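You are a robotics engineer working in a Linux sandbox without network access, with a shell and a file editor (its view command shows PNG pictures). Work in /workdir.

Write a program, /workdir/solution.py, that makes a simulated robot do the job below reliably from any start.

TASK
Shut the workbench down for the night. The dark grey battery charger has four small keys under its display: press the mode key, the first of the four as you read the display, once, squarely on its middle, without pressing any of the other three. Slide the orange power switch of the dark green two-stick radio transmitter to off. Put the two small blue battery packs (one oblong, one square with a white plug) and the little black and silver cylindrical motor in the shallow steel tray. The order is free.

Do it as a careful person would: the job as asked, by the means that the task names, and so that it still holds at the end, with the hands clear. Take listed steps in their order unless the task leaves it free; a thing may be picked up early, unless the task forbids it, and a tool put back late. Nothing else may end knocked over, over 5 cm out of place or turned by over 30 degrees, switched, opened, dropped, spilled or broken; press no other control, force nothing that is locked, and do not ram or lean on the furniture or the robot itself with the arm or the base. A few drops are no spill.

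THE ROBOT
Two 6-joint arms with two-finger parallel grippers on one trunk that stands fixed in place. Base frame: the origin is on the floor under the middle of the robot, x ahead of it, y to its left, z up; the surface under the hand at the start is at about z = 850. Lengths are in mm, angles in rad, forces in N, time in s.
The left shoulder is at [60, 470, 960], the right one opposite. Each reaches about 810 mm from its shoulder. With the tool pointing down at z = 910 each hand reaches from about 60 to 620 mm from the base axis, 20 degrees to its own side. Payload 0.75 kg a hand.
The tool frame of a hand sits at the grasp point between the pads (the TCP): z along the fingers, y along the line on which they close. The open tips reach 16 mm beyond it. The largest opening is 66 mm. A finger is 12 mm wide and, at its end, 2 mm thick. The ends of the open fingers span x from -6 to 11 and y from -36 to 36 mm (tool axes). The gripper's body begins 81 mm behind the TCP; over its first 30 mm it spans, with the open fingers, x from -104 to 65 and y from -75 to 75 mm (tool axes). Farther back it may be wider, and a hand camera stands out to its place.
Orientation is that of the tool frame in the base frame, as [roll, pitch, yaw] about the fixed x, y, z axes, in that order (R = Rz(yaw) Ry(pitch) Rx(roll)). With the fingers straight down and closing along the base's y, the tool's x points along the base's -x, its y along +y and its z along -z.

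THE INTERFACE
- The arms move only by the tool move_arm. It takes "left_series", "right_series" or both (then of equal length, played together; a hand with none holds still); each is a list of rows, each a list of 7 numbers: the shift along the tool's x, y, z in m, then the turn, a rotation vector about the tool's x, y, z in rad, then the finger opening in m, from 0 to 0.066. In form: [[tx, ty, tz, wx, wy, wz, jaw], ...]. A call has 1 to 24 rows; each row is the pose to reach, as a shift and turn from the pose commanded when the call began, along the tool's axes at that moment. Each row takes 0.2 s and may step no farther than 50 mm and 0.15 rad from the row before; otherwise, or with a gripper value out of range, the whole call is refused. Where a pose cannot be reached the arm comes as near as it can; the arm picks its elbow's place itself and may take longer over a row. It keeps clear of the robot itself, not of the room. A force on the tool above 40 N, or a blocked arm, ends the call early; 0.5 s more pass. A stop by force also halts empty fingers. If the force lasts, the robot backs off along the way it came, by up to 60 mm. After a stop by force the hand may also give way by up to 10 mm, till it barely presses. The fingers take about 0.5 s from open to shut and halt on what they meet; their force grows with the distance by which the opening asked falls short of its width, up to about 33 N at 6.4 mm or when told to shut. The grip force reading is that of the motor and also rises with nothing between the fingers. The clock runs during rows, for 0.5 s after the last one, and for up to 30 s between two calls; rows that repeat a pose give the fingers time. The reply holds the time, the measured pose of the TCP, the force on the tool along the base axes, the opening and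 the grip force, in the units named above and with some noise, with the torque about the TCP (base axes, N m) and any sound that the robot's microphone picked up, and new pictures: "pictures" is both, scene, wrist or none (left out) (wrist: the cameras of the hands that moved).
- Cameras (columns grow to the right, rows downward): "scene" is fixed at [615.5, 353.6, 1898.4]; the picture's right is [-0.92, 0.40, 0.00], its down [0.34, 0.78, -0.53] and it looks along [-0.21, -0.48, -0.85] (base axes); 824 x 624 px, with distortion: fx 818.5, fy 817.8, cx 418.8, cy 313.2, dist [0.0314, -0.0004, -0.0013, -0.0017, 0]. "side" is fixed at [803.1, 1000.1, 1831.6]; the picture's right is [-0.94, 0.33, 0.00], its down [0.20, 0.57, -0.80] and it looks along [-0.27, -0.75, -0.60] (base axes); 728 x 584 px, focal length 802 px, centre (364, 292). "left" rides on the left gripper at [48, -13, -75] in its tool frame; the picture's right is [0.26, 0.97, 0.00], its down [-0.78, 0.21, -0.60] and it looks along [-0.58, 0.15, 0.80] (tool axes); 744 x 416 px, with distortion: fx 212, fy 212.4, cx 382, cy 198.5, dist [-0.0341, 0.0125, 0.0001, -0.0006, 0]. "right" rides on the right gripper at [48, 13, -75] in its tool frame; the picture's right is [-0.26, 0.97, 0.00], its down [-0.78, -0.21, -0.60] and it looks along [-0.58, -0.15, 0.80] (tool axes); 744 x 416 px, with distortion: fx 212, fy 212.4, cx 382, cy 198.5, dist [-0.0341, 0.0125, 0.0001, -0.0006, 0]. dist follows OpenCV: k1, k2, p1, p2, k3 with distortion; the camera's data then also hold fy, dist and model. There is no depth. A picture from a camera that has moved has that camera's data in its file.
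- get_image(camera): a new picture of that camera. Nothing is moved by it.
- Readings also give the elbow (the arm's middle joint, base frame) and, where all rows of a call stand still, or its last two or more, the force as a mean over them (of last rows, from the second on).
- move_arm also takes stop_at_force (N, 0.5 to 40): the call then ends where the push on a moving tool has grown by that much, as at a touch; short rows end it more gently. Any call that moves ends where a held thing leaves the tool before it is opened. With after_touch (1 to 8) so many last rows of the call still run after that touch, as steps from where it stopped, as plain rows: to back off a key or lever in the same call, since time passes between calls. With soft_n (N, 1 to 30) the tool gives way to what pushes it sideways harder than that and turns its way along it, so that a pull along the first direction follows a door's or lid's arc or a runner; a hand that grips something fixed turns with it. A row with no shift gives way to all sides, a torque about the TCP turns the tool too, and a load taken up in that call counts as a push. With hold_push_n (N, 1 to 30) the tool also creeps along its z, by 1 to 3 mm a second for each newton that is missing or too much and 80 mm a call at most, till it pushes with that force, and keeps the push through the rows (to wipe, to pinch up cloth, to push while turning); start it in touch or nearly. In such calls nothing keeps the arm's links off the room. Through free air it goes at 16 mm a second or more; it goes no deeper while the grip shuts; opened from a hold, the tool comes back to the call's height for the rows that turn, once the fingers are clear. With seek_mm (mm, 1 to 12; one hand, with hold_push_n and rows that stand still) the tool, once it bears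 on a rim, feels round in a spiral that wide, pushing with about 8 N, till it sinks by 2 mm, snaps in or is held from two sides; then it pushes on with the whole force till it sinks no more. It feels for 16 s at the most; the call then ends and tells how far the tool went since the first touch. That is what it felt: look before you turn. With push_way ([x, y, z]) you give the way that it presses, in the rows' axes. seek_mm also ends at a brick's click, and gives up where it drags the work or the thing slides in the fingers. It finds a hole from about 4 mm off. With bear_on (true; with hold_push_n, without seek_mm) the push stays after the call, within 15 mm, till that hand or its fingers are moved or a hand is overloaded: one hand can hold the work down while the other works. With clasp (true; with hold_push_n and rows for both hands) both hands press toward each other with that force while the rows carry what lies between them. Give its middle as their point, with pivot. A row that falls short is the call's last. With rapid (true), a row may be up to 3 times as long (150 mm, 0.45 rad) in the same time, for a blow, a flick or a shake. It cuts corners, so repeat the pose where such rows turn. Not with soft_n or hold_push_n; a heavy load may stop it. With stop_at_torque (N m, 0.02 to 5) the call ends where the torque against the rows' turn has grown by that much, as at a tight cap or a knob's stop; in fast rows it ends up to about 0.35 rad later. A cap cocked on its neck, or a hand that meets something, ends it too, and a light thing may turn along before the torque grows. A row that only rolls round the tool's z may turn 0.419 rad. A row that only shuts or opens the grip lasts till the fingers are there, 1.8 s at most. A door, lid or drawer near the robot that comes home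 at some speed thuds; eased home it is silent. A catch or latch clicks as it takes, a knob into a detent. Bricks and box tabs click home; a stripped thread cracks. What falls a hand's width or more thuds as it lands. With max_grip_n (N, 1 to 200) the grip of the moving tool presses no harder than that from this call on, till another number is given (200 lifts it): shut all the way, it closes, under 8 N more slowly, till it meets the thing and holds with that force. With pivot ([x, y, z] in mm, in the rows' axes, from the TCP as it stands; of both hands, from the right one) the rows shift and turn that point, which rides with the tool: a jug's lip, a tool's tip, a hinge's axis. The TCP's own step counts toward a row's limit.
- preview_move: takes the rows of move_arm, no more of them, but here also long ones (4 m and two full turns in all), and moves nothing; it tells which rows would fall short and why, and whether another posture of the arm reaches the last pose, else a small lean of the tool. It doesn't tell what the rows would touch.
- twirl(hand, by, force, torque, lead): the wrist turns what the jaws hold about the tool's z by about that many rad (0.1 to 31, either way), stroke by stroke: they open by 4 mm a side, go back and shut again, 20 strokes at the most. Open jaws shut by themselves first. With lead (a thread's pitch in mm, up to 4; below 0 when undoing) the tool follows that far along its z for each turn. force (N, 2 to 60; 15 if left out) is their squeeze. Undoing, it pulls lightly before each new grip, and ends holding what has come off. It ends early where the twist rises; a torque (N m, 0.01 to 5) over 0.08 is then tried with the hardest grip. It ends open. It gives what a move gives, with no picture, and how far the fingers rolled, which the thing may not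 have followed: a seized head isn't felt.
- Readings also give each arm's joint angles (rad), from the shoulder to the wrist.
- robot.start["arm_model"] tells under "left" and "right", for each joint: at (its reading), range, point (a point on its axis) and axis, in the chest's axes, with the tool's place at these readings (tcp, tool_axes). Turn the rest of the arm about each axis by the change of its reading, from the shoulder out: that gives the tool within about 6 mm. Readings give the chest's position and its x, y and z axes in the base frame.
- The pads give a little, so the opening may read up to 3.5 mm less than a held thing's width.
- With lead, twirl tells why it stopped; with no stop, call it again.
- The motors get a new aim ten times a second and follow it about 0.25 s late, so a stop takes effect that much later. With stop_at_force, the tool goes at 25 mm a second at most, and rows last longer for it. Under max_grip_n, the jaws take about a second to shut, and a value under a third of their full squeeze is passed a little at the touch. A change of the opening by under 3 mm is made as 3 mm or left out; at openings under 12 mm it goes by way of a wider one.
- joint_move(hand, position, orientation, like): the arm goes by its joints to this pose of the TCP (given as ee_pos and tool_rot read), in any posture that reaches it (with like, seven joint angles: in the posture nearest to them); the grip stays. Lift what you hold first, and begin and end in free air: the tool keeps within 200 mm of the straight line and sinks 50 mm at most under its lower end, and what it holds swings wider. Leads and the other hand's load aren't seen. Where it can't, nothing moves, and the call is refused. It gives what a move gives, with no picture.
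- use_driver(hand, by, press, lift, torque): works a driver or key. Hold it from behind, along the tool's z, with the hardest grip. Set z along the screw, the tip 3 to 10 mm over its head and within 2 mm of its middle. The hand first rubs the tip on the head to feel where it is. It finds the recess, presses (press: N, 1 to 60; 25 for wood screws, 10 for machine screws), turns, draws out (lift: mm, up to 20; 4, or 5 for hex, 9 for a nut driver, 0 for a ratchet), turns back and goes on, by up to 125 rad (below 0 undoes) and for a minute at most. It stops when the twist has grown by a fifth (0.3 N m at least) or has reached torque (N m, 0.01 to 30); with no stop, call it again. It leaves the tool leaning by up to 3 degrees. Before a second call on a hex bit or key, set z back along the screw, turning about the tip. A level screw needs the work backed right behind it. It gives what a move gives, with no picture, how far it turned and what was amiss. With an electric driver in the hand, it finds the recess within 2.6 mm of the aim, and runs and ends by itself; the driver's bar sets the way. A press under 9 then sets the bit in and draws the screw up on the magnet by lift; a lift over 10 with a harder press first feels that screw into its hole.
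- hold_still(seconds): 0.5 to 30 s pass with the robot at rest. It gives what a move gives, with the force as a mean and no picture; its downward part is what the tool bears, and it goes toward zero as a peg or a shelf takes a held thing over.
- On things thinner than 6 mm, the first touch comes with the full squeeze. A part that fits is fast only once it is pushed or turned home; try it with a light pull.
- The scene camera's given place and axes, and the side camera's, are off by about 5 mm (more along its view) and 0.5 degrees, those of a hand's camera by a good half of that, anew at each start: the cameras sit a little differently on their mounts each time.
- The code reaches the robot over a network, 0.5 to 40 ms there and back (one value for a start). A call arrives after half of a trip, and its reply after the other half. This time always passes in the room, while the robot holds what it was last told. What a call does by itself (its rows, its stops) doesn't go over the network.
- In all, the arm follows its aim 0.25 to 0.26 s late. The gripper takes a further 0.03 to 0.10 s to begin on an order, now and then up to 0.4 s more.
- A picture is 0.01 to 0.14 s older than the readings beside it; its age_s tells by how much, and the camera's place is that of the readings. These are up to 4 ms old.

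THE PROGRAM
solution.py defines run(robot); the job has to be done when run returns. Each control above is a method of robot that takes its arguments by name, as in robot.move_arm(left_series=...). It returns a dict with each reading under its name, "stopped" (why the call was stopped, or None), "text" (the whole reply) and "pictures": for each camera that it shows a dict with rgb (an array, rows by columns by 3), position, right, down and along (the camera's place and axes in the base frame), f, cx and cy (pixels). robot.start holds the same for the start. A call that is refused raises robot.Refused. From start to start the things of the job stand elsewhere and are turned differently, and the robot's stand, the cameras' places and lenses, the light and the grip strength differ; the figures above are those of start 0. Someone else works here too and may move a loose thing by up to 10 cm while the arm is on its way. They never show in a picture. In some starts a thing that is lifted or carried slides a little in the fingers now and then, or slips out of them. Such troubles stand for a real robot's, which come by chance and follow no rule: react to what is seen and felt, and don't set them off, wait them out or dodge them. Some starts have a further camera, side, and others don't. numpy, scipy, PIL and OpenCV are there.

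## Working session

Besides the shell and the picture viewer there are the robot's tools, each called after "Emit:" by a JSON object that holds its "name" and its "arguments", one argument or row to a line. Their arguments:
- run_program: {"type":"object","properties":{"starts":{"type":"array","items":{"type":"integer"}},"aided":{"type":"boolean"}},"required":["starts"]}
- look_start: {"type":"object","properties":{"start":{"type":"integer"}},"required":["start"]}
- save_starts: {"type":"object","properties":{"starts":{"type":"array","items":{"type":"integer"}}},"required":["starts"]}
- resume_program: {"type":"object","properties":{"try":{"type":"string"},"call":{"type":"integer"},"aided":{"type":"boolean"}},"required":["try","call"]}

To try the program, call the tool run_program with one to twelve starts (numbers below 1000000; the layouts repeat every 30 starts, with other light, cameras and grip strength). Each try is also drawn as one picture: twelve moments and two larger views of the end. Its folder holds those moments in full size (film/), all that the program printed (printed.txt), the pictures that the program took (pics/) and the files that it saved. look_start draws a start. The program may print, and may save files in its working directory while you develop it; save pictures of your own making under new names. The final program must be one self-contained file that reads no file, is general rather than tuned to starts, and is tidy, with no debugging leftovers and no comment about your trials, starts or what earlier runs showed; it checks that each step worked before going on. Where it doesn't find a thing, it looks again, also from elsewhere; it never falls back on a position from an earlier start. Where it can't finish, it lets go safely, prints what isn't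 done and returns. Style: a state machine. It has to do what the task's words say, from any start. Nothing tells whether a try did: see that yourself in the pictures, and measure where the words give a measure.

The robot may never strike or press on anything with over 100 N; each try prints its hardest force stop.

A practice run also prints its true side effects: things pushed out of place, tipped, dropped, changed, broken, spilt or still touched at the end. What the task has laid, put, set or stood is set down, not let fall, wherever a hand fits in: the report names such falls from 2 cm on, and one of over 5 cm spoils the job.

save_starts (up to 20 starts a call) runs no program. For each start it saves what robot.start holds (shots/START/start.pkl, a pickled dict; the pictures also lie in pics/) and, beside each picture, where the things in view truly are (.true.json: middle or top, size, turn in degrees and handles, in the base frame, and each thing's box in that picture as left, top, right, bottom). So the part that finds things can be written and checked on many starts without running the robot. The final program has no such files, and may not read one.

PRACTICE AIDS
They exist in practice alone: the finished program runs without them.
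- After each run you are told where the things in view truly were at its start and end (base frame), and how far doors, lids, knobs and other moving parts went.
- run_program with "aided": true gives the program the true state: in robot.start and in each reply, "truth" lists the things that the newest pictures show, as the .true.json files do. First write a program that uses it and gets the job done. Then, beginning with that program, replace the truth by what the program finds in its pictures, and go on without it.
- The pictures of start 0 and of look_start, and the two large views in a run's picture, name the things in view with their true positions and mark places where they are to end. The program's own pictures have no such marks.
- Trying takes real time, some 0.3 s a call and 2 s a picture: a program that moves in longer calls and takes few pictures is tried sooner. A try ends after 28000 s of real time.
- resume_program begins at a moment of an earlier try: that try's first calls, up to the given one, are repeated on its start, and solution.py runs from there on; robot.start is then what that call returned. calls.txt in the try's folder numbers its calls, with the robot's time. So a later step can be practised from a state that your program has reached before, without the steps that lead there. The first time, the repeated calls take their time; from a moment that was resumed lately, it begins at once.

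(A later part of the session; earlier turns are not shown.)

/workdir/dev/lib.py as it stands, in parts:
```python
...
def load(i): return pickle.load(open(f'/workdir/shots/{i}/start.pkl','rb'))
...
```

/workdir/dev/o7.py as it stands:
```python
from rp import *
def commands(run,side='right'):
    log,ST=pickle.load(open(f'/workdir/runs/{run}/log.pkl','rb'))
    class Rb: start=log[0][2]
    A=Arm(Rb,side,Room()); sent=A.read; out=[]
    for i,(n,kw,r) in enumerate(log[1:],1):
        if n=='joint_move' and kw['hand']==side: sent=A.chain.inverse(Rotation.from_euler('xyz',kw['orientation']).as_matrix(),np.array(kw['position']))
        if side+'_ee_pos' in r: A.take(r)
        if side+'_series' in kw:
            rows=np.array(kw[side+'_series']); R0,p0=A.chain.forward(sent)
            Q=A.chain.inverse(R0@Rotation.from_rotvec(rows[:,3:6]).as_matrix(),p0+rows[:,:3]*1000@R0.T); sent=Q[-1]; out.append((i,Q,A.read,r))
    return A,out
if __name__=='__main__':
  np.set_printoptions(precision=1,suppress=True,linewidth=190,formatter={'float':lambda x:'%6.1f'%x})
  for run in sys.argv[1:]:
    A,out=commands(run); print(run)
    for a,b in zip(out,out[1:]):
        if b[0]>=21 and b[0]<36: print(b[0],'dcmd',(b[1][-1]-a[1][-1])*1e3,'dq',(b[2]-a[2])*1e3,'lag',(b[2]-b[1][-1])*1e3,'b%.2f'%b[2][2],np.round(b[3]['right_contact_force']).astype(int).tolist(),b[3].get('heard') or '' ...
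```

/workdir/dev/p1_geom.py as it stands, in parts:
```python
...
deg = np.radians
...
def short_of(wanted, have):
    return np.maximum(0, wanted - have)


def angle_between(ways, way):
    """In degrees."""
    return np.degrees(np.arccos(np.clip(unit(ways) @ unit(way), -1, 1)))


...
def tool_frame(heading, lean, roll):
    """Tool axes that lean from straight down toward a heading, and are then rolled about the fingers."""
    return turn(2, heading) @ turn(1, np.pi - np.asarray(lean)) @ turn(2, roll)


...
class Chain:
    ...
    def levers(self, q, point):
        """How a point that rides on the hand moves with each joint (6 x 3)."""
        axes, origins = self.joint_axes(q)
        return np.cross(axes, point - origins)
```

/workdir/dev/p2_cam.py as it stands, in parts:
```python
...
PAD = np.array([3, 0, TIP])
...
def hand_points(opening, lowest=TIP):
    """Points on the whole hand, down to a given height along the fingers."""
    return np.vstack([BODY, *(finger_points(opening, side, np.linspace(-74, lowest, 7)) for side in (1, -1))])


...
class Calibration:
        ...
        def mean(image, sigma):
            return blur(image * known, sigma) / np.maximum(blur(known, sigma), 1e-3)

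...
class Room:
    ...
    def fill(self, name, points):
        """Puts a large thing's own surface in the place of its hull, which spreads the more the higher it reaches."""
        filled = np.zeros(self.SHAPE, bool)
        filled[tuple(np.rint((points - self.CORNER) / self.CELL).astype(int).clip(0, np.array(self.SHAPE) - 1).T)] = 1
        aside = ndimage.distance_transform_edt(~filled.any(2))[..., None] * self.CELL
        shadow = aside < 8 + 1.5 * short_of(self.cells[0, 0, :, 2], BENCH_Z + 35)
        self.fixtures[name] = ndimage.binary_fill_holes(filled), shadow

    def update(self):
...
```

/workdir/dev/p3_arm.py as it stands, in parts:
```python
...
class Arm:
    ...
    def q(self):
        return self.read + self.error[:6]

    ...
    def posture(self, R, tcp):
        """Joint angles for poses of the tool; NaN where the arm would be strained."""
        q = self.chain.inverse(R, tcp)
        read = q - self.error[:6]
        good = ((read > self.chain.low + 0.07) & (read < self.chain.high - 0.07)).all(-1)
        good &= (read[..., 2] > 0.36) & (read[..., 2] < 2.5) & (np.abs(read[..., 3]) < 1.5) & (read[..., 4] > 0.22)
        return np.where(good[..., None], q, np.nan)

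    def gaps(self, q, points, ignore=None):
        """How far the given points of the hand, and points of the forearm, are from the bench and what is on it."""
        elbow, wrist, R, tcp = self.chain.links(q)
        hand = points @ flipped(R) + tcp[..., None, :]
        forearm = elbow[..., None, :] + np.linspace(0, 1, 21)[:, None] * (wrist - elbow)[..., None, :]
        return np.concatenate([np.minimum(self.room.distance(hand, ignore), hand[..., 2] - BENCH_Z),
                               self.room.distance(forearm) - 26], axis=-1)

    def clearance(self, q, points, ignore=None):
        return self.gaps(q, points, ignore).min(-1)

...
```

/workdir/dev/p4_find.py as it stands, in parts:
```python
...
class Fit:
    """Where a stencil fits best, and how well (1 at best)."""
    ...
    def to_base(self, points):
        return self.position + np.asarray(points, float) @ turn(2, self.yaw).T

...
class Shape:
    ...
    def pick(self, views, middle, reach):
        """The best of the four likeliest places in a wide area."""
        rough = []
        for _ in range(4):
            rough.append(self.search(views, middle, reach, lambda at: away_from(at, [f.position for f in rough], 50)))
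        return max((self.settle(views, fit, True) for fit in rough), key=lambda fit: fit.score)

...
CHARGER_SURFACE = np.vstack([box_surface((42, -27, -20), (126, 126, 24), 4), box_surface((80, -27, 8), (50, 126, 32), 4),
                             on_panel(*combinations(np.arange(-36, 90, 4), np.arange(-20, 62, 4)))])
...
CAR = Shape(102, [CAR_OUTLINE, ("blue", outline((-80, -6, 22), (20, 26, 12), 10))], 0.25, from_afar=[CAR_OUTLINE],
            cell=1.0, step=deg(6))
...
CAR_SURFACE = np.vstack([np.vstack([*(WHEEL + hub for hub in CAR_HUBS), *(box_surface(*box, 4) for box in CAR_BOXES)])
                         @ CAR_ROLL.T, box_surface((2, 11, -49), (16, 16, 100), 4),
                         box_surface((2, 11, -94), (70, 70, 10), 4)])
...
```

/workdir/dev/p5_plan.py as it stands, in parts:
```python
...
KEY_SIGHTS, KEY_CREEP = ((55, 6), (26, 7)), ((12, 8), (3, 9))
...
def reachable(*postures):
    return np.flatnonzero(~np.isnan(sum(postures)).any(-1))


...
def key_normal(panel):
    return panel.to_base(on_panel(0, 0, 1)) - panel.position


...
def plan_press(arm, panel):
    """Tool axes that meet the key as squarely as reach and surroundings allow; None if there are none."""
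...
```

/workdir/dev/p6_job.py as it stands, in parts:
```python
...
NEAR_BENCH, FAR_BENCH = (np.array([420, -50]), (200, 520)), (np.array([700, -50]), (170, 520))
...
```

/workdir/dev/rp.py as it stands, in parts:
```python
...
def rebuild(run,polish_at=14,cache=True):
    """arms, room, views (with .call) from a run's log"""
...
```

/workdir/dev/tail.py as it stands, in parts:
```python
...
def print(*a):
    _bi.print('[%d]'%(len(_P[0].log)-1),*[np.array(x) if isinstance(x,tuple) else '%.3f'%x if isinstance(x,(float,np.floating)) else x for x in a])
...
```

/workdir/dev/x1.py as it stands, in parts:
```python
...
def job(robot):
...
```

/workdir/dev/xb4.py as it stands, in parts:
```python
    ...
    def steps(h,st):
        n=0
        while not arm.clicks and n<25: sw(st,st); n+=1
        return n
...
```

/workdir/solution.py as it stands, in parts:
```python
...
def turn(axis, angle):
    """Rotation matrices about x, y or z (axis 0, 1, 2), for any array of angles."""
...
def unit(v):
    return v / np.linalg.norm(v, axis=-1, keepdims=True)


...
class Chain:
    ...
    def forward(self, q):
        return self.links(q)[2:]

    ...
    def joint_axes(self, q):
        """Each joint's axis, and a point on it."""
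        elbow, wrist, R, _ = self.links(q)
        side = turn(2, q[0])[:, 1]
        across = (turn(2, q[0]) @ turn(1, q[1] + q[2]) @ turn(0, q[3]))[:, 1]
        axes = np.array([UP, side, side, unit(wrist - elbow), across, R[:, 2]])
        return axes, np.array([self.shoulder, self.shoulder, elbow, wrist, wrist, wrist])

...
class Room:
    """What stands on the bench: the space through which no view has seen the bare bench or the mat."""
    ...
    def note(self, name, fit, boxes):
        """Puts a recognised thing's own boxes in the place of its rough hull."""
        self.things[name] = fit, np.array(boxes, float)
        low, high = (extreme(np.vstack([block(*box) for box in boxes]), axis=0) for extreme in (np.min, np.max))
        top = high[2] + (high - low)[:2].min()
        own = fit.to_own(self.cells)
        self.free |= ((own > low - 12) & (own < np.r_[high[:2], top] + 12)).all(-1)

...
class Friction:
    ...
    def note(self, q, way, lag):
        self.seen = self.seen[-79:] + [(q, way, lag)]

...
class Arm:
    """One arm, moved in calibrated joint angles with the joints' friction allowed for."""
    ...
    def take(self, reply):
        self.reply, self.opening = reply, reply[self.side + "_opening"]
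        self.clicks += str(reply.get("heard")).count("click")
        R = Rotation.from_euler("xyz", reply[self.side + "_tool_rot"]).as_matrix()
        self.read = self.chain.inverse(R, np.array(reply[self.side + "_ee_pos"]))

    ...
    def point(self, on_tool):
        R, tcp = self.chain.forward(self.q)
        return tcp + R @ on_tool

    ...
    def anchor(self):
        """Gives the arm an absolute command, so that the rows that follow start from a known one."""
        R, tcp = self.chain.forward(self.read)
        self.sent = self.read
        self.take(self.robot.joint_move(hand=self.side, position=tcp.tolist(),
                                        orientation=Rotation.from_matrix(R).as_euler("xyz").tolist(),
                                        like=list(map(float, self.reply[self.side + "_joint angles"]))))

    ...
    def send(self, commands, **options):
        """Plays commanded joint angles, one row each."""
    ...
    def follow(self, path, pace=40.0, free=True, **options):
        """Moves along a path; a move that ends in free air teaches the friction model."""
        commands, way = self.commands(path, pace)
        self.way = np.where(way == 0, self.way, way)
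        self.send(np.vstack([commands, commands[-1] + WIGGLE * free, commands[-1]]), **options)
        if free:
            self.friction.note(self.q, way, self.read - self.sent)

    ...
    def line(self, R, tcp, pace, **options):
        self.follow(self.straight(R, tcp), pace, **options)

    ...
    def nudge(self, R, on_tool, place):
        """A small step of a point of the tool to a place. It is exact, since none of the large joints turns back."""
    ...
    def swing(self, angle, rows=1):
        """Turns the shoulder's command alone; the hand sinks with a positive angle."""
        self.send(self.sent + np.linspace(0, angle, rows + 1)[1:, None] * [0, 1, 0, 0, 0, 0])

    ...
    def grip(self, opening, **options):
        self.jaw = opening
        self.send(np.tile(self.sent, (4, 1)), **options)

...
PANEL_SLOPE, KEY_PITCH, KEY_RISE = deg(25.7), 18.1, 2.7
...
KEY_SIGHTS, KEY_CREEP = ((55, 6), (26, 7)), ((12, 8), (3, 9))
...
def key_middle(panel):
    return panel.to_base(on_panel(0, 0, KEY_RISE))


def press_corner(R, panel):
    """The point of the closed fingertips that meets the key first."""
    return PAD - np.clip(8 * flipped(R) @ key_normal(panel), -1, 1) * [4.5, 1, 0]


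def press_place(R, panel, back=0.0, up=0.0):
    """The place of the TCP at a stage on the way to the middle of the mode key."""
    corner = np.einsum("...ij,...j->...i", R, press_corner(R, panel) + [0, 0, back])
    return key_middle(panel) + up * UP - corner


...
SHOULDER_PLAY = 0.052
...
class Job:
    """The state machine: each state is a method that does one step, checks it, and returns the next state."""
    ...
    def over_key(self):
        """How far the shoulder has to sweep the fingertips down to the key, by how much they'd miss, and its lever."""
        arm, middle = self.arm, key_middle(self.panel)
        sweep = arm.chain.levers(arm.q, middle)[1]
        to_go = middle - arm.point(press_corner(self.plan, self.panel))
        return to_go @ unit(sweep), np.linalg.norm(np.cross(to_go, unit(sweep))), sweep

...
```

```bash
cd /workdir/dev; cat > r1.py <<'E'
import pickle,glob,numpy as np,sys
from rp import *
for f in sorted(glob.glob('/workdir/runs/0[012]*/log.pkl')):
    run=f.split('/')[-2]
    if run<sys.argv[1]: continue
    try: log,ST=pickle.load(open(f,'rb'))
    except Exception: continue
    ev=[e for e in ST.get('ev',[]) if e[1]=='press_key']
    for e in ev:
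        i=e[0]
        if i+1>=len(log): continue
        r=log[i][2]; cl=[str(log[k][2].get('heard')).count('click') for k in range(i+1,min(i+6,len(log)))]
        P=Fit(*e[3]['panel']); R=e[3]['plan']; n=key_normal(P)
        print(run,i,np.round(r['right_joint angles'],2)[[0,1,3,4,5,6]].tolist(),'F',r['right_contact_force'],'n in tool',np.round(R.T@n,2).tolist(),'rows',len(log[i+1][1]['right_series']),cl)
    del log
E
python r1.py 012
```

```text
015_start18 29 [0.34, 1.16, 0.56, -1.02, 0.58, -1.0] F [-11.2, -4.4, 5.2] n in tool [0.45, -0.5, -0.74] rows 1 [2, 0, 0, 0, 0]
015_start2 27 [0.42, 1.09, 0.56, -0.72, 0.87, -1.96] F [-26.9, -12.3, 1.1] n in tool [0.51, 0.08, -0.85] rows 1 [1, 0, 0, 0, 0]
015_start21 28 [0.54, 1.13, 0.58, -1.06, 0.79, -0.97] F [-2.2, -0.3, 3.4] n in tool [0.53, -0.38, -0.76] rows 1 [0, 1, 0, 0, 0]
017_start1 80 [0.41, 1.06, 0.64, -0.9, 0.9, -1.97] F [10.8, 5.2, 3.2] n in tool [0.51, 0.22, -0.83] rows 6 [1, 0, 0, 0, 0]
017_start6 118 [0.37, 1.02, 0.71, -0.81, 0.84, -1.93] F [-16.7, -6.5, 1.5] n in tool [0.51, 0.21, -0.84] rows 7 [1, 0, 0, 0, 0]
018_start1 86 [0.42, 1.06, 0.64, -0.91, 0.91, -1.96] F [-22.8, -10.3, 2.8] n in tool [0.51, 0.23, -0.83] rows 6 [1, 0, 0, 0, 0]
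018_start10 96 [0.47, 1.07, 0.63, -0.91, 0.84, -1.98] F [10.9, 6.9, 2.7] n in tool [0.53, 0.18, -0.83] rows 5 [1, 0, 0, 0, 0]
018_start11 89 [0.45, 1.05, 0.65, -0.85, 0.83, -1.94] F [2.6, 1.6, 3.2] n in tool [0.53, 0.19, -0.83] rows 7 [1, 0, 0, 0, 0]
019_start10 88 [0.47, 1.06, 0.66, -0.91, 0.82, -1.97] F [13.3, 8.1, 2.3] n in tool [0.53, 0.18, -0.83] rows 4 [1, 0, 0, 0, 0]
019_start11 97 [0.44, 1.06, 0.64, -0.84, 0.83, -1.95] F [-9.6, -4.7, 3.4] n in tool [0.53, 0.18, -0.83] rows 7 [1, 0, 0, 0, 0]
019_start7 92 [0.46, 1.1, 0.55, -0.86, 0.9, -2.03] F [-17.8, -9.1, 2.1] n in tool [0.53, 0.2, -0.82] rows 7 [1, 0, 0, 0, 0]
020_start12 85 [0.46, 1.07, 0.62, -0.89, 0.85, -2.08] F [-12.0, -5.2, 3.1] n in tool [0.53, 0.18, -0.83] rows 7 [1, 0, 0, 0, 0]
020_start14 80 [0.45, 1.05, 0.64, -0.97, 0.94, -1.71] F [-14.4, -6.8, 1.6] n in tool [0.56, 0.16, -0.82] rows 7 [0, 1, 0, 0, 0]
020_start15 78 [0.46, 1.08, 0.57, -0.81, 0.89, -2.05] F [-31.4, -16.4, 1.0] n in tool [0.5, 0.2, -0.84] rows 7 [1, 0, 0, 0, 0]
020_start16 83 [0.43, 1.02, 0.69, -0.93, 0.87, -1.89] F [-27.7, -12.8, 2.0] n in tool [0.51, 0.23, -0.83] rows 7 [2, 0, 0, 0, 0]
020_start17 87 [0.45, 1.05, 0.63, -0.81, 0.84, -2.1] F [-16.5, -8.4, 2.3] n in tool [0.5, 0.19, -0.85] rows 7 [1, 0, 0, 0, 0]
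020_start5 95 [0.4, 1.06, 0.63, -0.84, 0.92, -1.97] F [4.8, 2.4, 2.4] n in tool [0.51, 0.22, -0.83] rows 5 [0, 1, 0, 0, 0]
```

```bash
cd /workdir/dev; cat > mkx.py <<'E'
import sys,pickle,base64
from o7 import *
body=open(sys.argv[1]).read(); D={}
for run in sys.argv[2:]:
    log,ST=pickle.load(open(f'/workdir/runs/{run}/log.pkl','rb'))
    call,_,_,e=[e for e in ST['ev'] if e[1]=='press_key'][-1]
    A,out=commands(run); o=[x for x in out if x[0]==call][0]
    s=log[0][2]; st={k:v for k,v in s.items() if k not in('pictures','truth')}; st['pictures']={'right':{k:v for k,v in s['pictures']['right'].items() if k!='rgb'}}
    D[log[call][2]['t']]=(st,o[1][-1],e); print(run,call)
src=''.join(open(f).read() for f in sorted(glob.glob('p[1-6]_*.py')))+f'''
import pickle,base64
DATA=pickle.loads(base64.b64decode({base64.b64encode(pickle.dumps(D))!r}))
def setup(robot):
    START,SENT,EV=DATA[min(DATA,key=lambda t:abs(t-robot.start['t']))]
    class Rb: start=START
    arm=Arm(Rb,'right',Room()); arm.robot=robot; arm.take(robot.start); arm.sent=SENT; arm.jaw=0; arm.error=EV['err'][0]
    return arm,Fit(*EV['panel']),EV['plan']
'''+body
open('../solution.py','w').write(src)
E
cat > xb2.py <<'E'
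def run(robot):
    arm,panel,R=setup(robot); job=Job.__new__(Job); job.arm,job.plan,job.panel=arm,R,panel
    corner=press_corner(R,panel); rng=np.random.default_rng(1); res={}; off={}
    S,E=np.eye(6)[1],np.eye(6)[2]
    def key(): return max(t['now'] for t in arm.reply['truth'] if 'mode key' in t['name'])
    def sw(mm,per,elbow=0,**o):
        L=np.linalg.norm(job.over_key()[2]); n=max(1,round(abs(mm)/per))
        arm.send(arm.sent+np.linspace(0,1,n+1)[1:,None]*(S*mm/L+E*elbow/1000),**o)
    def cur(h,per=2.6,over=9,elbow=0,**o):
        sw(h+over,per,elbow,**o); n=1
        for st in (8,8,8):
            if not arm.clicks: sw(st,per); n+=1
        return n
    def pre(h):
        for _ in range(20):
            sw(1.5,1.5)
            if key()>0.05 or arm.clicks: break
        if arm.clicks: return 0
        return cur(0,16,16)
#V
    def raw():
        arm.send([arm.sent+S*(arm.read[1]-arm.sent[1]-SHOULDER_PLAY)+E*min(0,arm.read[2]-arm.sent[2])])
        for _ in range(6):
            if job.over_key()[0]>8: break
            arm.swing(-0.01)
        arm.friction.note(arm.q,np.array([0,-1,0,0,0,0]),arm.read-arm.sent)
        arm.line(R,press_place(R,panel,40,8),12); arm.line(R,press_place(R,panel,26,7),8)
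    def leave():
        for _ in range(3):
            try: return raw()
            except Stopped: res.setdefault('leave stops',[]).append(name)
    def aim():
        for stage in KEY_CREEP: arm.nudge(R,corner,press_place(R,panel,*stage)+R@corner)
        for _ in range(7):
            height,miss,sweep=job.over_key()
            if arm.clicks or height<4 or miss<0.6: break
            arm.nudge(R,corner,key_middle(panel)-max(height-1,6)*unit(sweep))
    first=True
    for rep in range(REPS):
        for name,f in V.items():
            if not first: aim()
            first=False
            h,miss,_=job.over_key()
            if miss<1.5 and not arm.clicks:
                try: n=f(h+rng.uniform(-2,2)*(rep>0))
                except Stopped: n=-1
                off.setdefault(name,[]).append((arm.point(corner)-key_middle(panel))@turn(2,panel.yaw)@turn(1,-PANEL_SLOPE))
                c=arm.clicks; arm.clicks=0; leave()
                res.setdefault(name,[]).append('%d%s%s'%(c,'/%d'%arm.clicks if arm.clicks else '','' if n==1 else '(%d)'%n))
            else:
                c=arm.clicks; leave(); res.setdefault(name,[]).append('x%d'%c)
            arm.clicks=0
    for k,v in res.items(): print(k,*v,*([np.round(f(off[k],axis=0),1) for f in (np.mean,np.std)] if k in off else []))
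E
cat > var.sh <<'E'
#!/bin/sh
# var.sh REPS 'V=...' runs...
r=$1; v=$2; shift; shift
python - "$r" "$v" <<'P'
import sys
s=open('xb2.py').read().replace('#V','    REPS=%s\n'%sys.argv[1]+''.join('    '+l+'\n' for l in sys.argv[2].split('\n')))
open('xb5.py','w').write(s)
P
python mkx.py xb5.py "$@"
E
chmod +x var.sh; ./var.sh 14 "V={'cur':cur,'sf':lambda h:cur(h,45,16,stop_at_force=40),'pre':pre,'e20':lambda h:cur(h,2.6,7,20),'e40':lambda h:cur(h,2.6,5,40),'e40f':lambda h:cur(h,5,10,40)}" 020_start16 020_start17
```

```text
020_start16 83
020_start17 87
```

Emit:
{"name": "resume_program", "arguments": {
  "try": "020_start16",
  "call": 83,
  "aided": true
}}

```text
start 16: the program ran to its end; ended at 1464 s after 1091 calls; force stops 1, the hardest at 40 N; side effects: none; picture: runs/027_start16/film.png
truly, at the start (base frame, mm): charger mode key middle [759.0, -312.0, 883.0], slid to -0.0 (shut 0.0, open 1.0); radio power switch middle [492.0, 130.0, 892.0], slid to 10.0 (shut 0.0, open 10.0); flat battery pack middle [256.0, -107.0, 856.0], turned 130.0 degrees; steel parts tray top [506.0, -100.0, 852.0], turned -90.0 degrees; small battery pack middle [356.0, 2.0, 855.0], turned 172.0 degrees; brushless motor middle [338.0, -267.0, 858.0], turned -104.0 degrees; charger minus key middle [761.0, -330.0, 883.0], slid to -0.0 (shut 0.0, open 1.0); charger plus key middle [764.0, -348.0, 883.0], slid to -0.0 (shut 0.0, open 1.0); charger start key middle [766.0, -365.0, 883.0], slid to -0.0 (shut 0.0, open 1.0); steering stick middle [520.0, 84.0, 913.0], turned to 0.0 degrees (shut 0.0, open 25.0); throttle stick middle [520.0, 176.0, 913.0], turned to -0.0 degrees (shut 0.0, open 25.0); radio transmitter middle [520.0, 130.0, 869.0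], turned -90.0 degrees; steel parts tray middle [506.0, -100.0, 860.0], turned -90.0 degrees; front left wheel middle [581.0, -482.0, 938.0], turned to -0.0 degrees (shut 0.0, open 360.0)
truly, at the end (base frame, mm): charger mode key middle [762.0, -310.0, 883.0], slid to -0.0 (shut 0.0, open 1.0); radio power switch middle [480.0, 131.0, 892.0], slid to -0.0 (shut 0.0, open 10.0); flat battery pack middle [509.0, -125.0, 858.0], turned 99.0 degrees; steel parts tray top [506.0, -100.0, 852.0], turned -90.0 degrees; small battery pack middle [500.0, -70.0, 857.0], turned -157.0 degrees; brushless motor middle [482.0, -105.0, 860.0], turned -89.0 degrees; charger minus key middle [764.0, -328.0, 883.0], slid to -0.0 (shut 0.0, open 1.0); charger plus key middle [767.0, -346.0, 883.0], slid to -0.0 (shut 0.0, open 1.0); charger start key middle [769.0, -363.0, 883.0], slid to -0.0 (shut 0.0, open 1.0); rear right wheel middle [736.0, -380.0, 966.0], turned to -0.0 degrees (shut 0.0, open 360.0); battery charger middle [809.0, -331.0, 881.0], turned 146.0 degrees; crawler battery socket middle [682.0, -393.0, 948.0], turned 90.0 degrees; cream pack plug middle [690.0, -358.0, 1009.0], turned 96.0 degrees; controller lead middle [684.0, -398.0, 971.0]; battery strap middle [675.0, -368.0, 1003.0], turned to 180.0 degrees (shut 0.0, open 180.0); controller lead middle [680.0, -398.0, 971.0]
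truly, parts that move: charger mode key slides from 0 (shut) to 1 (open) mm: -0 at the start, -0 to 1.2 on the way, -0 at the end; radio power switch slides from 0 (shut) to 10 (open) mm: 10 at the start, -0 to 10 on the way, -0 at the end; charger minus key slides from 0 (shut) to 1 (open) mm: -0 at the start, -0 to -0 on the way, -0 at the end; charger plus key slides from 0 (shut) to 1 (open) mm: -0 at the start, -0 to -0 on the way, -0 at the end; charger start key slides from 0 (shut) to 1 (open) mm: -0 at the start, -0 to -0 on the way, -0 at the end; steering stick turns from 0 (shut) to 25 (open) degrees: 0 at the start, 0 to 0 on the way, 0 at the end; throttle stick turns from 0 (shut) to 25 (open) degrees: -0 at the start, -0 to -0 on the way, -0 at the end; front left wheel turns from 0 (shut) to 360 (open) degrees: -0 at the start, -0 to -0 on the way, -0 at the end
cur 2 1 1 1 2 1 1 1 1 1(2) 1 1(2) 2 1 [-0.5 -0.6 -1.7] [0.8 0.7 0.6]
sf 1 2 2 2 2 1 1 1 1 2 2 1 2 1 [-0.6 -0.3 -2. ] [0.7 0.4 0.6]
pre 1 1 1(0) 2/1 1(0) 1(0) 1 3(-1) 1 1 2 1(0) 2/1 1 [-0.3 -0.9 -2. ] [0.8 0.6 0.9]
e20 2 1 1 1/1 2/1 2 1 1 2 2 2 1/1 1/1 2 [-2.7 -0.8 -2.3] [1.  0.5 0.9]
e40 2 2/2 2 2 2/1 1/1 1 2 1 1/1 0(4) 1 0(4) 0(4) [-3.9 -1.3 -2.6] [1.1 0.4 1.1]
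e40f 1/2 1 1/1 2 1 2 2/2 2 2 2 3 0(4) 1 2 [-3.6 -1.  -2.8] [1.1 0.6 1. ]
```

Emit:
{"name": "resume_program", "arguments": {
  "try": "020_start17",
  "call": 87,
  "aided": true
}}

```text
start 17: the program ran to its end; ended at 1515 s after 1111 calls; force stops 1, the hardest at 40 N; side effects: none; picture: runs/028_start17/film.png
truly, at the start (base frame, mm): charger mode key middle [759.0, -262.0, 883.0], slid to -0.0 (shut 0.0, open 1.0); radio power switch middle [452.0, 180.0, 892.0], slid to 10.0 (shut 0.0, open 10.0); flat battery pack middle [370.0, -147.0, 856.0], turned 7.0 degrees; steel parts tray top [466.0, -50.0, 852.0], turned -90.0 degrees; small battery pack middle [330.0, 60.0, 855.0], turned 156.0 degrees; brushless motor middle [413.0, -220.0, 858.0], turned 92.0 degrees; charger minus key middle [761.0, -280.0, 883.0], slid to -0.0 (shut 0.0, open 1.0); charger plus key middle [764.0, -298.0, 883.0], slid to -0.0 (shut 0.0, open 1.0); charger start key middle [766.0, -315.0, 883.0], slid to -0.0 (shut 0.0, open 1.0); steering stick middle [480.0, 134.0, 913.0], turned to 0.0 degrees (shut 0.0, open 25.0); throttle stick middle [480.0, 226.0, 913.0], turned to -0.0 degrees (shut 0.0, open 25.0); radio transmitter middle [480.0, 180.0, 869.0], turned -90.0 degrees; steel parts tray middle [466.0, -50.0, 860.0], turned -90.0 degrees; front left wheel middle [581.0, -432.0, 938.0], turned to -0.0 degrees (shut 0.0, open 360.0)
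truly, at the end (base frame, mm): charger mode key middle [762.0, -260.0, 883.0], slid to -0.0 (shut 0.0, open 1.0); radio power switch middle [440.0, 180.0, 892.0], slid to -0.0 (shut 0.0, open 10.0); flat battery pack middle [458.0, -78.0, 858.0], turned 51.0 degrees; steel parts tray top [466.0, -50.0, 852.0], turned -90.0 degrees; small battery pack middle [460.0, -22.0, 857.0], turned 171.0 degrees; brushless motor middle [484.0, -54.0, 860.0], turned 92.0 degrees; charger minus key middle [765.0, -278.0, 883.0], slid to -0.0 (shut 0.0, open 1.0); charger plus key middle [767.0, -296.0, 883.0], slid to -0.0 (shut 0.0, open 1.0); charger start key middle [769.0, -313.0, 883.0], slid to -0.0 (shut 0.0, open 1.0); rear right wheel middle [736.0, -330.0, 966.0], turned to -0.0 degrees (shut 0.0, open 360.0); battery charger middle [810.0, -281.0, 881.0], turned 138.0 degrees; crawler battery socket middle [682.0, -343.0, 948.0], turned 90.0 degrees; cream pack plug middle [690.0, -308.0, 1009.0], turned 96.0 degrees; controller lead middle [684.0, -348.0, 971.0]; battery strap middle [675.0, -318.0, 1003.0], turned to 180.0 degrees (shut 0.0, open 180.0); cream pack balance plug middle [656.0, -326.0, 988.0], turned -35.0 degrees
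truly, parts that move: charger mode key slides from 0 (shut) to 1 (open) mm: -0 at the start, -0 to 1.2 on the way, -0 at the end; radio power switch slides from 0 (shut) to 10 (open) mm: 10 at the start, -0 to 10 on the way, -0 at the end; charger minus key slides from 0 (shut) to 1 (open) mm: -0 at the start, -0 to -0 on the way, -0 at the end; charger plus key slides from 0 (shut) to 1 (open) mm: -0 at the start, -0 to -0 on the way, -0 at the end; charger start key slides from 0 (shut) to 1 (open) mm: -0 at the start, -0 to -0 on the way, -0 at the end; steering stick turns from 0 (shut) to 25 (open) degrees: 0 at the start, 0 to 0 on the way, 0 at the end; throttle stick turns from 0 (shut) to 25 (open) degrees: -0 at the start, -0 to -0 on the way, 0 at the end; front left wheel turns from 0 (shut) to 360 (open) degrees: -0 at the start, -0 to -0 on the way, -0 at the end
cur 1 1 2(2) 1(2) 2 1 1(2) 1 1 1 2(2) 2(2) 1 2 [-1.3 -0.  -2.9] [0.8 0.5 0.8]
sf 1 1 1 1 1 1 1 1 2 1 2 2 1 2 [-1.1  0.1 -3.2] [0.8 0.5 0.8]
pre 1 1 1 1 2 2 1 1 1(0) 1(0) 1/1(0) 2 1 2 [-1.1 -0.5 -3.2] [0.7 0.4 0.7]
e20 1 1 1 2 2 2 2 1 2 0(4) 0(4) 1(4) 2 0(4) [-3.1 -0.5 -3.8] [0.8 0.4 1.1]
e40 2 1 1/1 3 0(4) 0(4) 0(4) 0(4) 0(4) 0(4) 0(4) 0(4) 0(4) 0(4) [-4.3 -0.8 -4.2] [0.9 0.5 1. ]
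e40f 1/1 1/1 2(-1) 1 2 2 2 2 0(4) 1 0(4) 0(4) 0(4) 0(4) [-4.  -0.6 -4.2] [0.7 0.6 0.9]
```

```bash
cd /workdir/dev; python - <<'E'
s=open('xb2.py').read()
s=s.replace("#V","""    def steps(st,lift=0):
        n=0
        while not arm.clicks and n<30: sw(st,st); n+=1
        LIFT[0]=lift; return 1
    def keys(): return np.mean([t['centre'] for t in arm.reply['truth'] if t['name'].endswith(' key')],axis=0)
    k0,p0,LIFT=keys(),panel.position.copy(),[0]
#V""")
s=s.replace("""        arm.send([arm.sent+S*(arm.read[1]-arm.sent[1]-SHOULDER_PLAY)+E*min(0,arm.read[2]-arm.sent[2])])
""","""        up=S*(arm.read[1]-arm.sent[1]-SHOULDER_PLAY); w=np.zeros(6)
        J=arm.chain.levers(arm.q,arm.point(corner))[3:5]; w[3:5]=np.linalg.lstsq(J.T,key_normal(panel),rcond=None)[0]; w*=LIFT[0]/np.linalg.norm(w[3:5]@J)
        arm.send([arm.sent+0.5*up+w,arm.sent+up+w] if LIFT[0] else [arm.sent+up]); LIFT[0]=0
""")
s=s.replace("            if not first: aim()","            panel.position=p0+(keys()-k0)*[1,1,0]\n            if not first: aim()")
open('xb2.py','w').write(s)
E
./var.sh 18 "V={'s1.3':lambda h:steps(1.3),'s1.3L':lambda h:steps(1.3,18),'s1.8L':lambda h:steps(1.8,18),'cur':cur}" 020_start16 020_start17
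```

```text
020_start16 83
020_start17 87
```

Emit:
{"name": "resume_program", "arguments": {
  "try": "020_start16",
  "call": 83,
  "aided": true
}}

```text
start 16: the program ran to its end; ended at 1386 s after 1100 calls; force stops 0; side effects: none; picture: runs/029_start16/film.png
truly, at the start (base frame, mm): charger mode key middle [759.0, -312.0, 883.0], slid to -0.0 (shut 0.0, open 1.0); radio power switch middle [492.0, 130.0, 892.0], slid to 10.0 (shut 0.0, open 10.0); flat battery pack middle [256.0, -107.0, 856.0], turned 130.0 degrees; steel parts tray top [506.0, -100.0, 852.0], turned -90.0 degrees; small battery pack middle [356.0, 2.0, 855.0], turned 172.0 degrees; brushless motor middle [338.0, -267.0, 858.0], turned -104.0 degrees; charger minus key middle [761.0, -330.0, 883.0], slid to -0.0 (shut 0.0, open 1.0); charger plus key middle [764.0, -348.0, 883.0], slid to -0.0 (shut 0.0, open 1.0); charger start key middle [766.0, -365.0, 883.0], slid to -0.0 (shut 0.0, open 1.0); steering stick middle [520.0, 84.0, 913.0], turned to 0.0 degrees (shut 0.0, open 25.0); throttle stick middle [520.0, 176.0, 913.0], turned to -0.0 degrees (shut 0.0, open 25.0); radio transmitter middle [520.0, 130.0, 869.0], turned -90.0 degrees; steel parts tray middle [506.0, -100.0, 860.0], turned -90.0 degrees; front left wheel middle [581.0, -482.0, 938.0], turned to -0.0 degrees (shut 0.0, open 360.0)
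truly, at the end (base frame, mm): charger mode key middle [759.0, -312.0, 883.0], slid to -0.0 (shut 0.0, open 1.0); radio power switch middle [480.0, 131.0, 892.0], slid to -0.0 (shut 0.0, open 10.0); flat battery pack middle [509.0, -125.0, 858.0], turned 99.0 degrees; steel parts tray top [506.0, -100.0, 852.0], turned -90.0 degrees; small battery pack middle [500.0, -70.0, 857.0], turned -157.0 degrees; brushless motor middle [482.0, -105.0, 860.0], turned -89.0 degrees; charger minus key middle [761.0, -330.0, 883.0], slid to -0.0 (shut 0.0, open 1.0); charger plus key middle [764.0, -348.0, 883.0], slid to -0.0 (shut 0.0, open 1.0); charger start key middle [767.0, -365.0, 883.0], slid to -0.0 (shut 0.0, open 1.0); rear right wheel middle [736.0, -380.0, 966.0], turned to -0.0 degrees (shut 0.0, open 360.0); battery charger middle [806.0, -332.0, 881.0], turned 151.0 degrees; crawler battery socket middle [682.0, -393.0, 948.0], turned 90.0 degrees; cream pack plug middle [690.0, -358.0, 1009.0], turned 96.0 degrees; controller lead middle [684.0, -398.0, 971.0]; battery strap middle [675.0, -368.0, 1003.0], turned to 180.0 degrees (shut 0.0, open 180.0); controller lead middle [680.0, -398.0, 971.0]
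truly, parts that move: charger mode key slides from 0 (shut) to 1 (open) mm: -0 at the start, -0 to 1.2 on the way, -0 at the end; radio power switch slides from 0 (shut) to 10 (open) mm: 10 at the start, -0 to 10 on the way, -0 at the end; charger minus key slides from 0 (shut) to 1 (open) mm: -0 at the start, -0 to -0 on the way, -0 at the end; charger plus key slides from 0 (shut) to 1 (open) mm: -0 at the start, -0 to -0 on the way, -0 at the end; charger start key slides from 0 (shut) to 1 (open) mm: -0 at the start, -0 to -0 on the way, -0 at the end; steering stick turns from 0 (shut) to 25 (open) degrees: 0 at the start, 0 to 0 on the way, 0 at the end; throttle stick turns from 0 (shut) to 25 (open) degrees: -0 at the start, -0 to -0 on the way, -0 at the end; front left wheel turns from 0 (shut) to 360 (open) degrees: -0 at the start, -0 to -0 on the way, -0 at the end
s1.3 1 1 1 1 1 1 1 1 2 2 1 1 1 1 1 1 1 1 [-0.1 -1.2 -0.7] [0.7 0.5 0.3]
s1.3L 1 1 2 2 1 1 1 1 1 2 1 1 2 1 2 1 1 1 [ 0.3 -0.3 -0.6] [0.5 0.6 0.2]
s1.8L 1 1 1/1 2 1 1 1 1 1 2 1 1 1 1 1 1 2 1 [-0.2 -0.7 -0.7] [0.8 0.5 0.3]
cur 1 2(2) 1(2) 1 1 1 2 1 1 1(2) 2 1 1 1(2) 1 1 1 2 [ 0.1 -0.3 -1. ] [0.5 0.5 0.3]
```

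```bash
cd /workdir/dev; cat > r2.py <<'E'
from rp import *
def state(run):
    arms,room,V,TT,log,ST=rebuild(run)
    call,_,_,e=[e for e in ST['ev'] if e[1]=='press_key'][-1]
    arm=arms['right']; arm.take(log[call][2]); P=Fit(*e['panel'])
    room.free=np.unpackbits(ST['free'])[:np.prod(room.SHAPE)].reshape(room.SHAPE)>0; room.hidden[:]=5
    sv=[v for v in V if v.call<20]
    car=CAR.pick(sv,*FAR_BENCH); room.fill('car',car.to_base(CAR_SURFACE)); room.fill('charger',P.to_base(CHARGER_SURFACE)); room.update()
    return arm,room,P,e['plan'],car
if __name__=='__main__':
    arm,room,P,R0,car=state(sys.argv[1]); c=arm.chain; n=key_normal(P)
    np.set_printoptions(precision=2)
    print(c.shoulder,c.upper,c.fore,c.hand,arm.q,'tool z',R0[:,2],'n',n,'key',key_middle(P),car)
    print('rows: lean; cols: heading; entries best gap/bend/angle')
    H=np.arange(-30,46,10); print('   ',*['%10d'%h for h in H])
    for lean in range(28,81,4):
        out=[]
        for h in H:
            R=tool_frame(deg(h),deg(lean),deg(np.arange(-180,180,10)))
            st=[arm.posture(R,press_place(R,P,*s)) for s in ((0,0),(0,11))]; k=reachable(*st)
            if not k.size: out.append('%10s'%'-'); continue
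            g=np.min([arm.gaps(q[k],hand_points(0,-40)) for q in st],axis=0).min(1); i=g.argmax()
            out.append('%3d/%.1f/%2d'%(g[i],st[0][k[i],2],angle_between(R[k[i],:,2],-n)))
        print('%3d'%lean,*out)
E
python r2.py 020_start16
```

```text
[  60. -470.  960.] 305.82344579838866 300.0036999771837 199.69579364623573 [ 0.41 -0.35  0.49 -0.86  0.9  -1.95] tool z [ 0.74 -0.33 -0.59] n [-0.43 -0.06  0.9 ] key [ 754.79 -309.79  886.44] [ 655.  -427.5  952. ] 0 0.43
rows: lean; cols: heading; entries best gap/bend/angle
           -30        -20        -10          0         10         20         30         40
 28          -          -          -          -          -          -          -          -
 32          -          -          -          -          -          -          -          -
 36          -          -          -          -          -          -          -          -
 40          -          -  -5/0.4/17  -2/0.5/14  -2/0.5/14  -4/0.5/15  -5/0.5/18          -
 44          -  -2/0.4/23   6/0.5/20   0/0.6/18  -2/0.7/18  -5/0.6/19  -6/0.6/22  -7/0.5/25
 48          -  11/0.5/27   4/0.7/24   2/0.7/22  -2/0.8/22  -5/0.7/23  -6/0.7/25  -7/0.6/28
 52          -  12/0.6/30   6/0.7/28   3/0.8/26  -2/0.9/26  -4/0.8/27  -5/0.8/29  -7/0.7/32
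 56   8/0.4/37  18/0.7/34  10/0.8/32   3/0.9/30          - -10/0.9/31  -5/0.9/33 -11/0.8/36
 60  23/0.4/41  19/0.7/38  12/0.9/36   2/1.0/34          -          - -14/0.9/37 -12/0.8/39
 64  24/0.5/45  22/0.8/42  11/0.9/39          -          -          - -23/1.0/40 -22/0.8/43
 68  17/0.5/48  17/0.8/46          -          -          -          -          - -31/0.9/47
 72   9/0.6/52          -          -          -          -          -          -          -
 76          -          -          -          -          -          -          -          -
 80          -          -          -          -          -          -          -          -
```

```bash
cd /workdir/dev; cat p[1-6]_*.py > ../solution.py; cat >> ../solution.py <<'E'

def run(robot):
    np.set_printoptions(precision=1,suppress=True,linewidth=200)
    arm=Arm(robot,'right',Room()); arm.anchor(); arm.grip(0)
    for bend,wr in ((0.4,(-.86,.9,-1.95)),(0.5,(-.86,.9,-1.95)),(0.7,(-.86,.9,-1.95)),(0.9,(-.86,.9,-1.95)),(1.3,(-.86,.9,-1.95)),(0.5,(0,.7,-1.95)),(0.7,(0,.7,0))):
        q=np.array([0.41,-0.65-bend/2,bend,*wr]); arm.follow(np.linspace(arm.q,q,20)[1:],25)
        out=[]; W=[]
        for n in range(16):
            arm.swing(0.003); out.append(arm.read*1000); W.append(arm.chain.levers(arm.q,arm.point(np.zeros(3)))@arm.reply['right_contact_force']/1000+arm.chain.joint_axes(arm.q)[0]@arm.reply['right_ft_torque'])
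        print(bend,wr,np.std(np.diff(out,axis=0)[1:],axis=0),'torque x100',100*np.std(np.diff(W,axis=0)[1:],axis=0))
E
```

```text
(no output)
```

Emit:
{"name": "run_program", "arguments": {
  "starts": [16],
  "aided": true
}}

```text
start 16: the program ran to its end; ended at 106 s after 122 calls; force stops 0; side effects: none; picture: runs/030_start16/film.png
truly, at the start (base frame, mm): charger mode key middle [759.0, -312.0, 883.0], slid to -0.0 (shut 0.0, open 1.0); radio power switch middle [492.0, 130.0, 892.0], slid to 10.0 (shut 0.0, open 10.0); flat battery pack middle [256.0, -107.0, 856.0], turned 130.0 degrees; steel parts tray top [506.0, -100.0, 852.0], turned -90.0 degrees; small battery pack middle [356.0, 2.0, 855.0], turned 172.0 degrees; brushless motor middle [338.0, -267.0, 858.0], turned -104.0 degrees; charger minus key middle [761.0, -330.0, 883.0], slid to -0.0 (shut 0.0, open 1.0); charger plus key middle [764.0, -348.0, 883.0], slid to -0.0 (shut 0.0, open 1.0); charger start key middle [766.0, -365.0, 883.0], slid to -0.0 (shut 0.0, open 1.0); steering stick middle [520.0, 84.0, 913.0], turned to 0.0 degrees (shut 0.0, open 25.0); throttle stick middle [520.0, 176.0, 913.0], turned to -0.0 degrees (shut 0.0, open 25.0); radio transmitter middle [520.0, 130.0, 869.0], turned -90.0 degrees; steel parts tray middle [506.0, -100.0, 860.0], turned -90.0 degrees; front left wheel middle [581.0, -482.0, 938.0], turned to -0.0 degrees (shut 0.0, open 360.0)
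truly, at the end (base frame, mm): charger mode key middle [759.0, -312.0, 883.0], slid to -0.0 (shut 0.0, open 1.0); radio power switch middle [492.0, 130.0, 892.0], slid to 10.0 (shut 0.0, open 10.0); flat battery pack middle [256.0, -107.0, 856.0], turned 130.0 degrees; steel parts tray top [506.0, -100.0, 852.0], turned -90.0 degrees; small battery pack middle [356.0, 2.0, 855.0], turned 172.0 degrees; brushless motor middle [338.0, -267.0, 858.0], turned -104.0 degrees; charger minus key middle [761.0, -330.0, 883.0], slid to -0.0 (shut 0.0, open 1.0); charger plus key middle [764.0, -348.0, 883.0], slid to -0.0 (shut 0.0, open 1.0); charger start key middle [766.0, -365.0, 883.0], slid to -0.0 (shut 0.0, open 1.0); cream pack plug middle [690.0, -358.0, 1009.0], turned 96.0 degrees; battery strap middle [675.0, -368.0, 1003.0], turned to 180.0 degrees (shut 0.0, open 180.0); cream pack balance plug middle [656.0, -376.0, 988.0], turned -35.0 degrees; controller lead middle [680.0, -398.0, 971.0]; controller lead middle [684.0, -398.0, 971.0]; front right wheel middle [581.0, -380.0, 966.0], turned to -0.0 degrees (shut 0.0, open 360.0); rear right wheel middle [736.0, -380.0, 966.0], turned to -0.0 degrees (shut 0.0, open 360.0)
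truly, parts that move: charger mode key slides from 0 (shut) to 1 (open) mm: -0 at the start, -0 to -0 on the way, -0 at the end; radio power switch slides from 0 (shut) to 10 (open) mm: 10 at the start, 10 to 10 on the way, 10 at the end; charger minus key slides from 0 (shut) to 1 (open) mm: -0 at the start, -0 to -0 on the way, -0 at the end; charger plus key slides from 0 (shut) to 1 (open) mm: -0 at the start, -0 to -0 on the way, -0 at the end; charger start key slides from 0 (shut) to 1 (open) mm: -0 at the start, -0 to -0 on the way, -0 at the end; steering stick turns from 0 (shut) to 25 (open) degrees: 0 at the start, 0 to 0 on the way, 0 at the end; throttle stick turns from 0 (shut) to 25 (open) degrees: -0 at the start, -0 to -0 on the way, -0 at the end; front left wheel turns from 0 (shut) to 360 (open) degrees: -0 at the start, -0 to -0 on the way, -0 at the end
0.4 (-0.86, 0.9, -1.95) [0.4 3.4 5.9 5.2 4.  6.7] torque x100 [235.1 231.1 376.3  31.  340.6   8.4]
0.5 (-0.86, 0.9, -1.95) [0.3 1.7 7.  4.  4.  6.7] torque x100 [255.8 250.2 431.6  44.4 355.9   7.9]
0.7 (-0.86, 0.9, -1.95) [0.4 1.2 2.  4.3 2.4 6.1] torque x100 [151.3 154.7 292.8  34.1 206.4   8.5]
0.9 (-0.86, 0.9, -1.95) [0.6 1.2 1.9 3.  2.5 4.4] torque x100 [115.  132.  247.7  35.  144.3   5.5]
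1.3 (-0.86, 0.9, -1.95) [0.5 1.9 1.1 4.1 1.7 5. ] torque x100 [ 61.2  90.3 179.2  27.6  77.2   7.1]
0.5 (0, 0.7, -1.95) [0.5 2.8 4.5 3.9 6.2 2.8] torque x100 [ 59.1 366.9 531.2   7.5 341.    7.3]
0.7 (0, 0.7, 0) [0.6 1.5 2.9 2.4 4.4 2.3] torque x100 [ 45.3 253.6 442.9   8.8 261.8   5.4]
```

```bash
cd /workdir/dev; cat > r3.py <<'E'
import rp
from r2 import *
for run in sys.argv[1:]:
    arm,room,P,R0,car=state(run); n=key_normal(P)
    for b in (0,0.7,0.85,1.0):
        rp.strain=lambda q:300*short_of(b,q[...,2])+60*short_of(0.55,q[...,2])
        R=plan_press(arm,P); q=arm.posture(R,press_place(R,P))
        g=min(arm.clearance(arm.posture(R,press_place(R,P,*s)),hand_points(0,-40)) for s in ((0,0),(0,11),*KEY_SIGHTS))
        print(run,b,np.round(q,2).tolist(),'gap %.0f angle %.0f cam %.0f'%(g,angle_between(R[:,2],-n),angle_between(R@(PAD-arm.seat),-n)),np.round(Rotation.from_matrix(R).as_rotvec(),4).tolist())
E
python r3.py 020_start16 020_start17 015_start18 015_start21
```

```text
020_start16 0 [0.4, -0.37, 0.56, -0.89, 0.84, -1.92] gap 13 angle 34 cam 7 [2.6017, -0.5151, 1.3256]
020_start16 0.7 [0.39, -0.42, 0.67, -0.96, 0.74, -1.86] gap 14 angle 34 cam 8 [2.6045, -0.4452, 1.3849]
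020_start16 0.85 [0.4, -0.46, 0.84, -1.32, 0.63, -0.66] gap 13 angle 41 cam 31 [-2.0351, 1.3317, -1.4549]
020_start16 1.0 [0.4, -0.46, 0.84, -1.32, 0.63, -0.66] gap 13 angle 41 cam 31 [-2.0351, 1.3317, -1.4549]
020_start17 0 [0.46, -0.31, 0.46, -0.9, 0.85, -1.93] gap 15 angle 34 cam 7 [2.6096, -0.4344, 1.3875]
020_start17 0.7 [0.47, -0.38, 0.68, -1.22, 0.7, -0.76] gap 13 angle 41 cam 30 [-2.0384, 1.3212, -1.4512]
020_start17 0.85 [0.45, -0.41, 0.75, -1.26, 0.63, -0.74] gap 13 angle 41 cam 30 [-2.0572, 1.2582, -1.4285]
020_start17 1.0 [0.45, -0.41, 0.75, -1.26, 0.63, -0.74] gap 13 angle 41 cam 30 [-2.0572, 1.2582, -1.4285]
015_start18 0 [0.32, -0.24, 0.42, -0.92, 0.49, -1.04] gap 7 angle 40 cam 35 [-1.9439, 1.2696, -1.2944]
015_start18 0.7 [0.32, -0.25, 0.47, -1.05, 0.46, -1.09] gap 6 angle 41 cam 32 [-2.0641, 1.1044, -1.411]
015_start18 0.85 [0.32, -0.25, 0.47, -1.05, 0.46, -1.09] gap 6 angle 41 cam 32 [-2.0641, 1.1044, -1.411]
015_start18 1.0 [0.32, -0.25, 0.47, -1.05, 0.46, -1.09] gap 6 angle 41 cam 32 [-2.0641, 1.1044, -1.411]
015_start21 0 [0.53, -0.25, 0.42, -1.1, 0.78, -0.92] gap 12 angle 41 cam 30 [-2.0492, 1.2855, -1.4384]
015_start21 0.7 [0.5, -0.34, 0.63, -1.25, 0.62, -0.61] gap 9 angle 41 cam 37 [-1.9027, 1.2883, -1.3423]
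015_start21 0.85 [0.5, -0.34, 0.63, -1.25, 0.62, -0.61] gap 9 angle 41 cam 37 [-1.9027, 1.2883, -1.3423]
015_start21 1.0 [0.5, -0.34, 0.63, -1.25, 0.62, -0.61] gap 9 angle 41 cam 37 [-1.9027, 1.2883, -1.3423]
```

```bash
cd /workdir/dev; cat p[1-6]_*.py > ../solution.py; cat >> ../solution.py <<'E'

def run(robot):
    np.set_printoptions(precision=1,suppress=True,linewidth=200)
    arm=Arm(robot,'right',Room()); arm.anchor(); arm.grip(0); used=[0,1,3,4,5,6]
    for bend,wr in ((0.4,(-.86,.9,-1.95)),(0.5,(-.86,.9,-1.95)),(0.9,(-.86,.9,-1.95))):
        q=np.array([0.41,-0.65-bend/2,bend,*wr]); arm.follow(np.linspace(arm.q,q,20)[1:],25)
        off=np.array(arm.reply['right_joint angles'])[used]-arm.read; print('off',off*1000)
        out=[]; t=arm.reply['t']
        for n in range(16):
            arm.sent=arm.sent+[0,0.003,0,0,0,0]; R,tcp=arm.chain.forward(arm.sent)
            arm.take(robot.joint_move(hand='right',position=tcp.tolist(),orientation=Rotation.from_matrix(R).as_euler('xyz').tolist(),like=np.insert(arm.sent+off,2,0).tolist()))
            out.append(arm.read*1000)
        print(bend,np.std(np.diff(out,axis=0)[1:],axis=0),arm.reply['t']-t)
        if bend==0.5: print(np.round(np.array(out)-out[0]).astype(int).T)
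E
```

```text
(no output)
```

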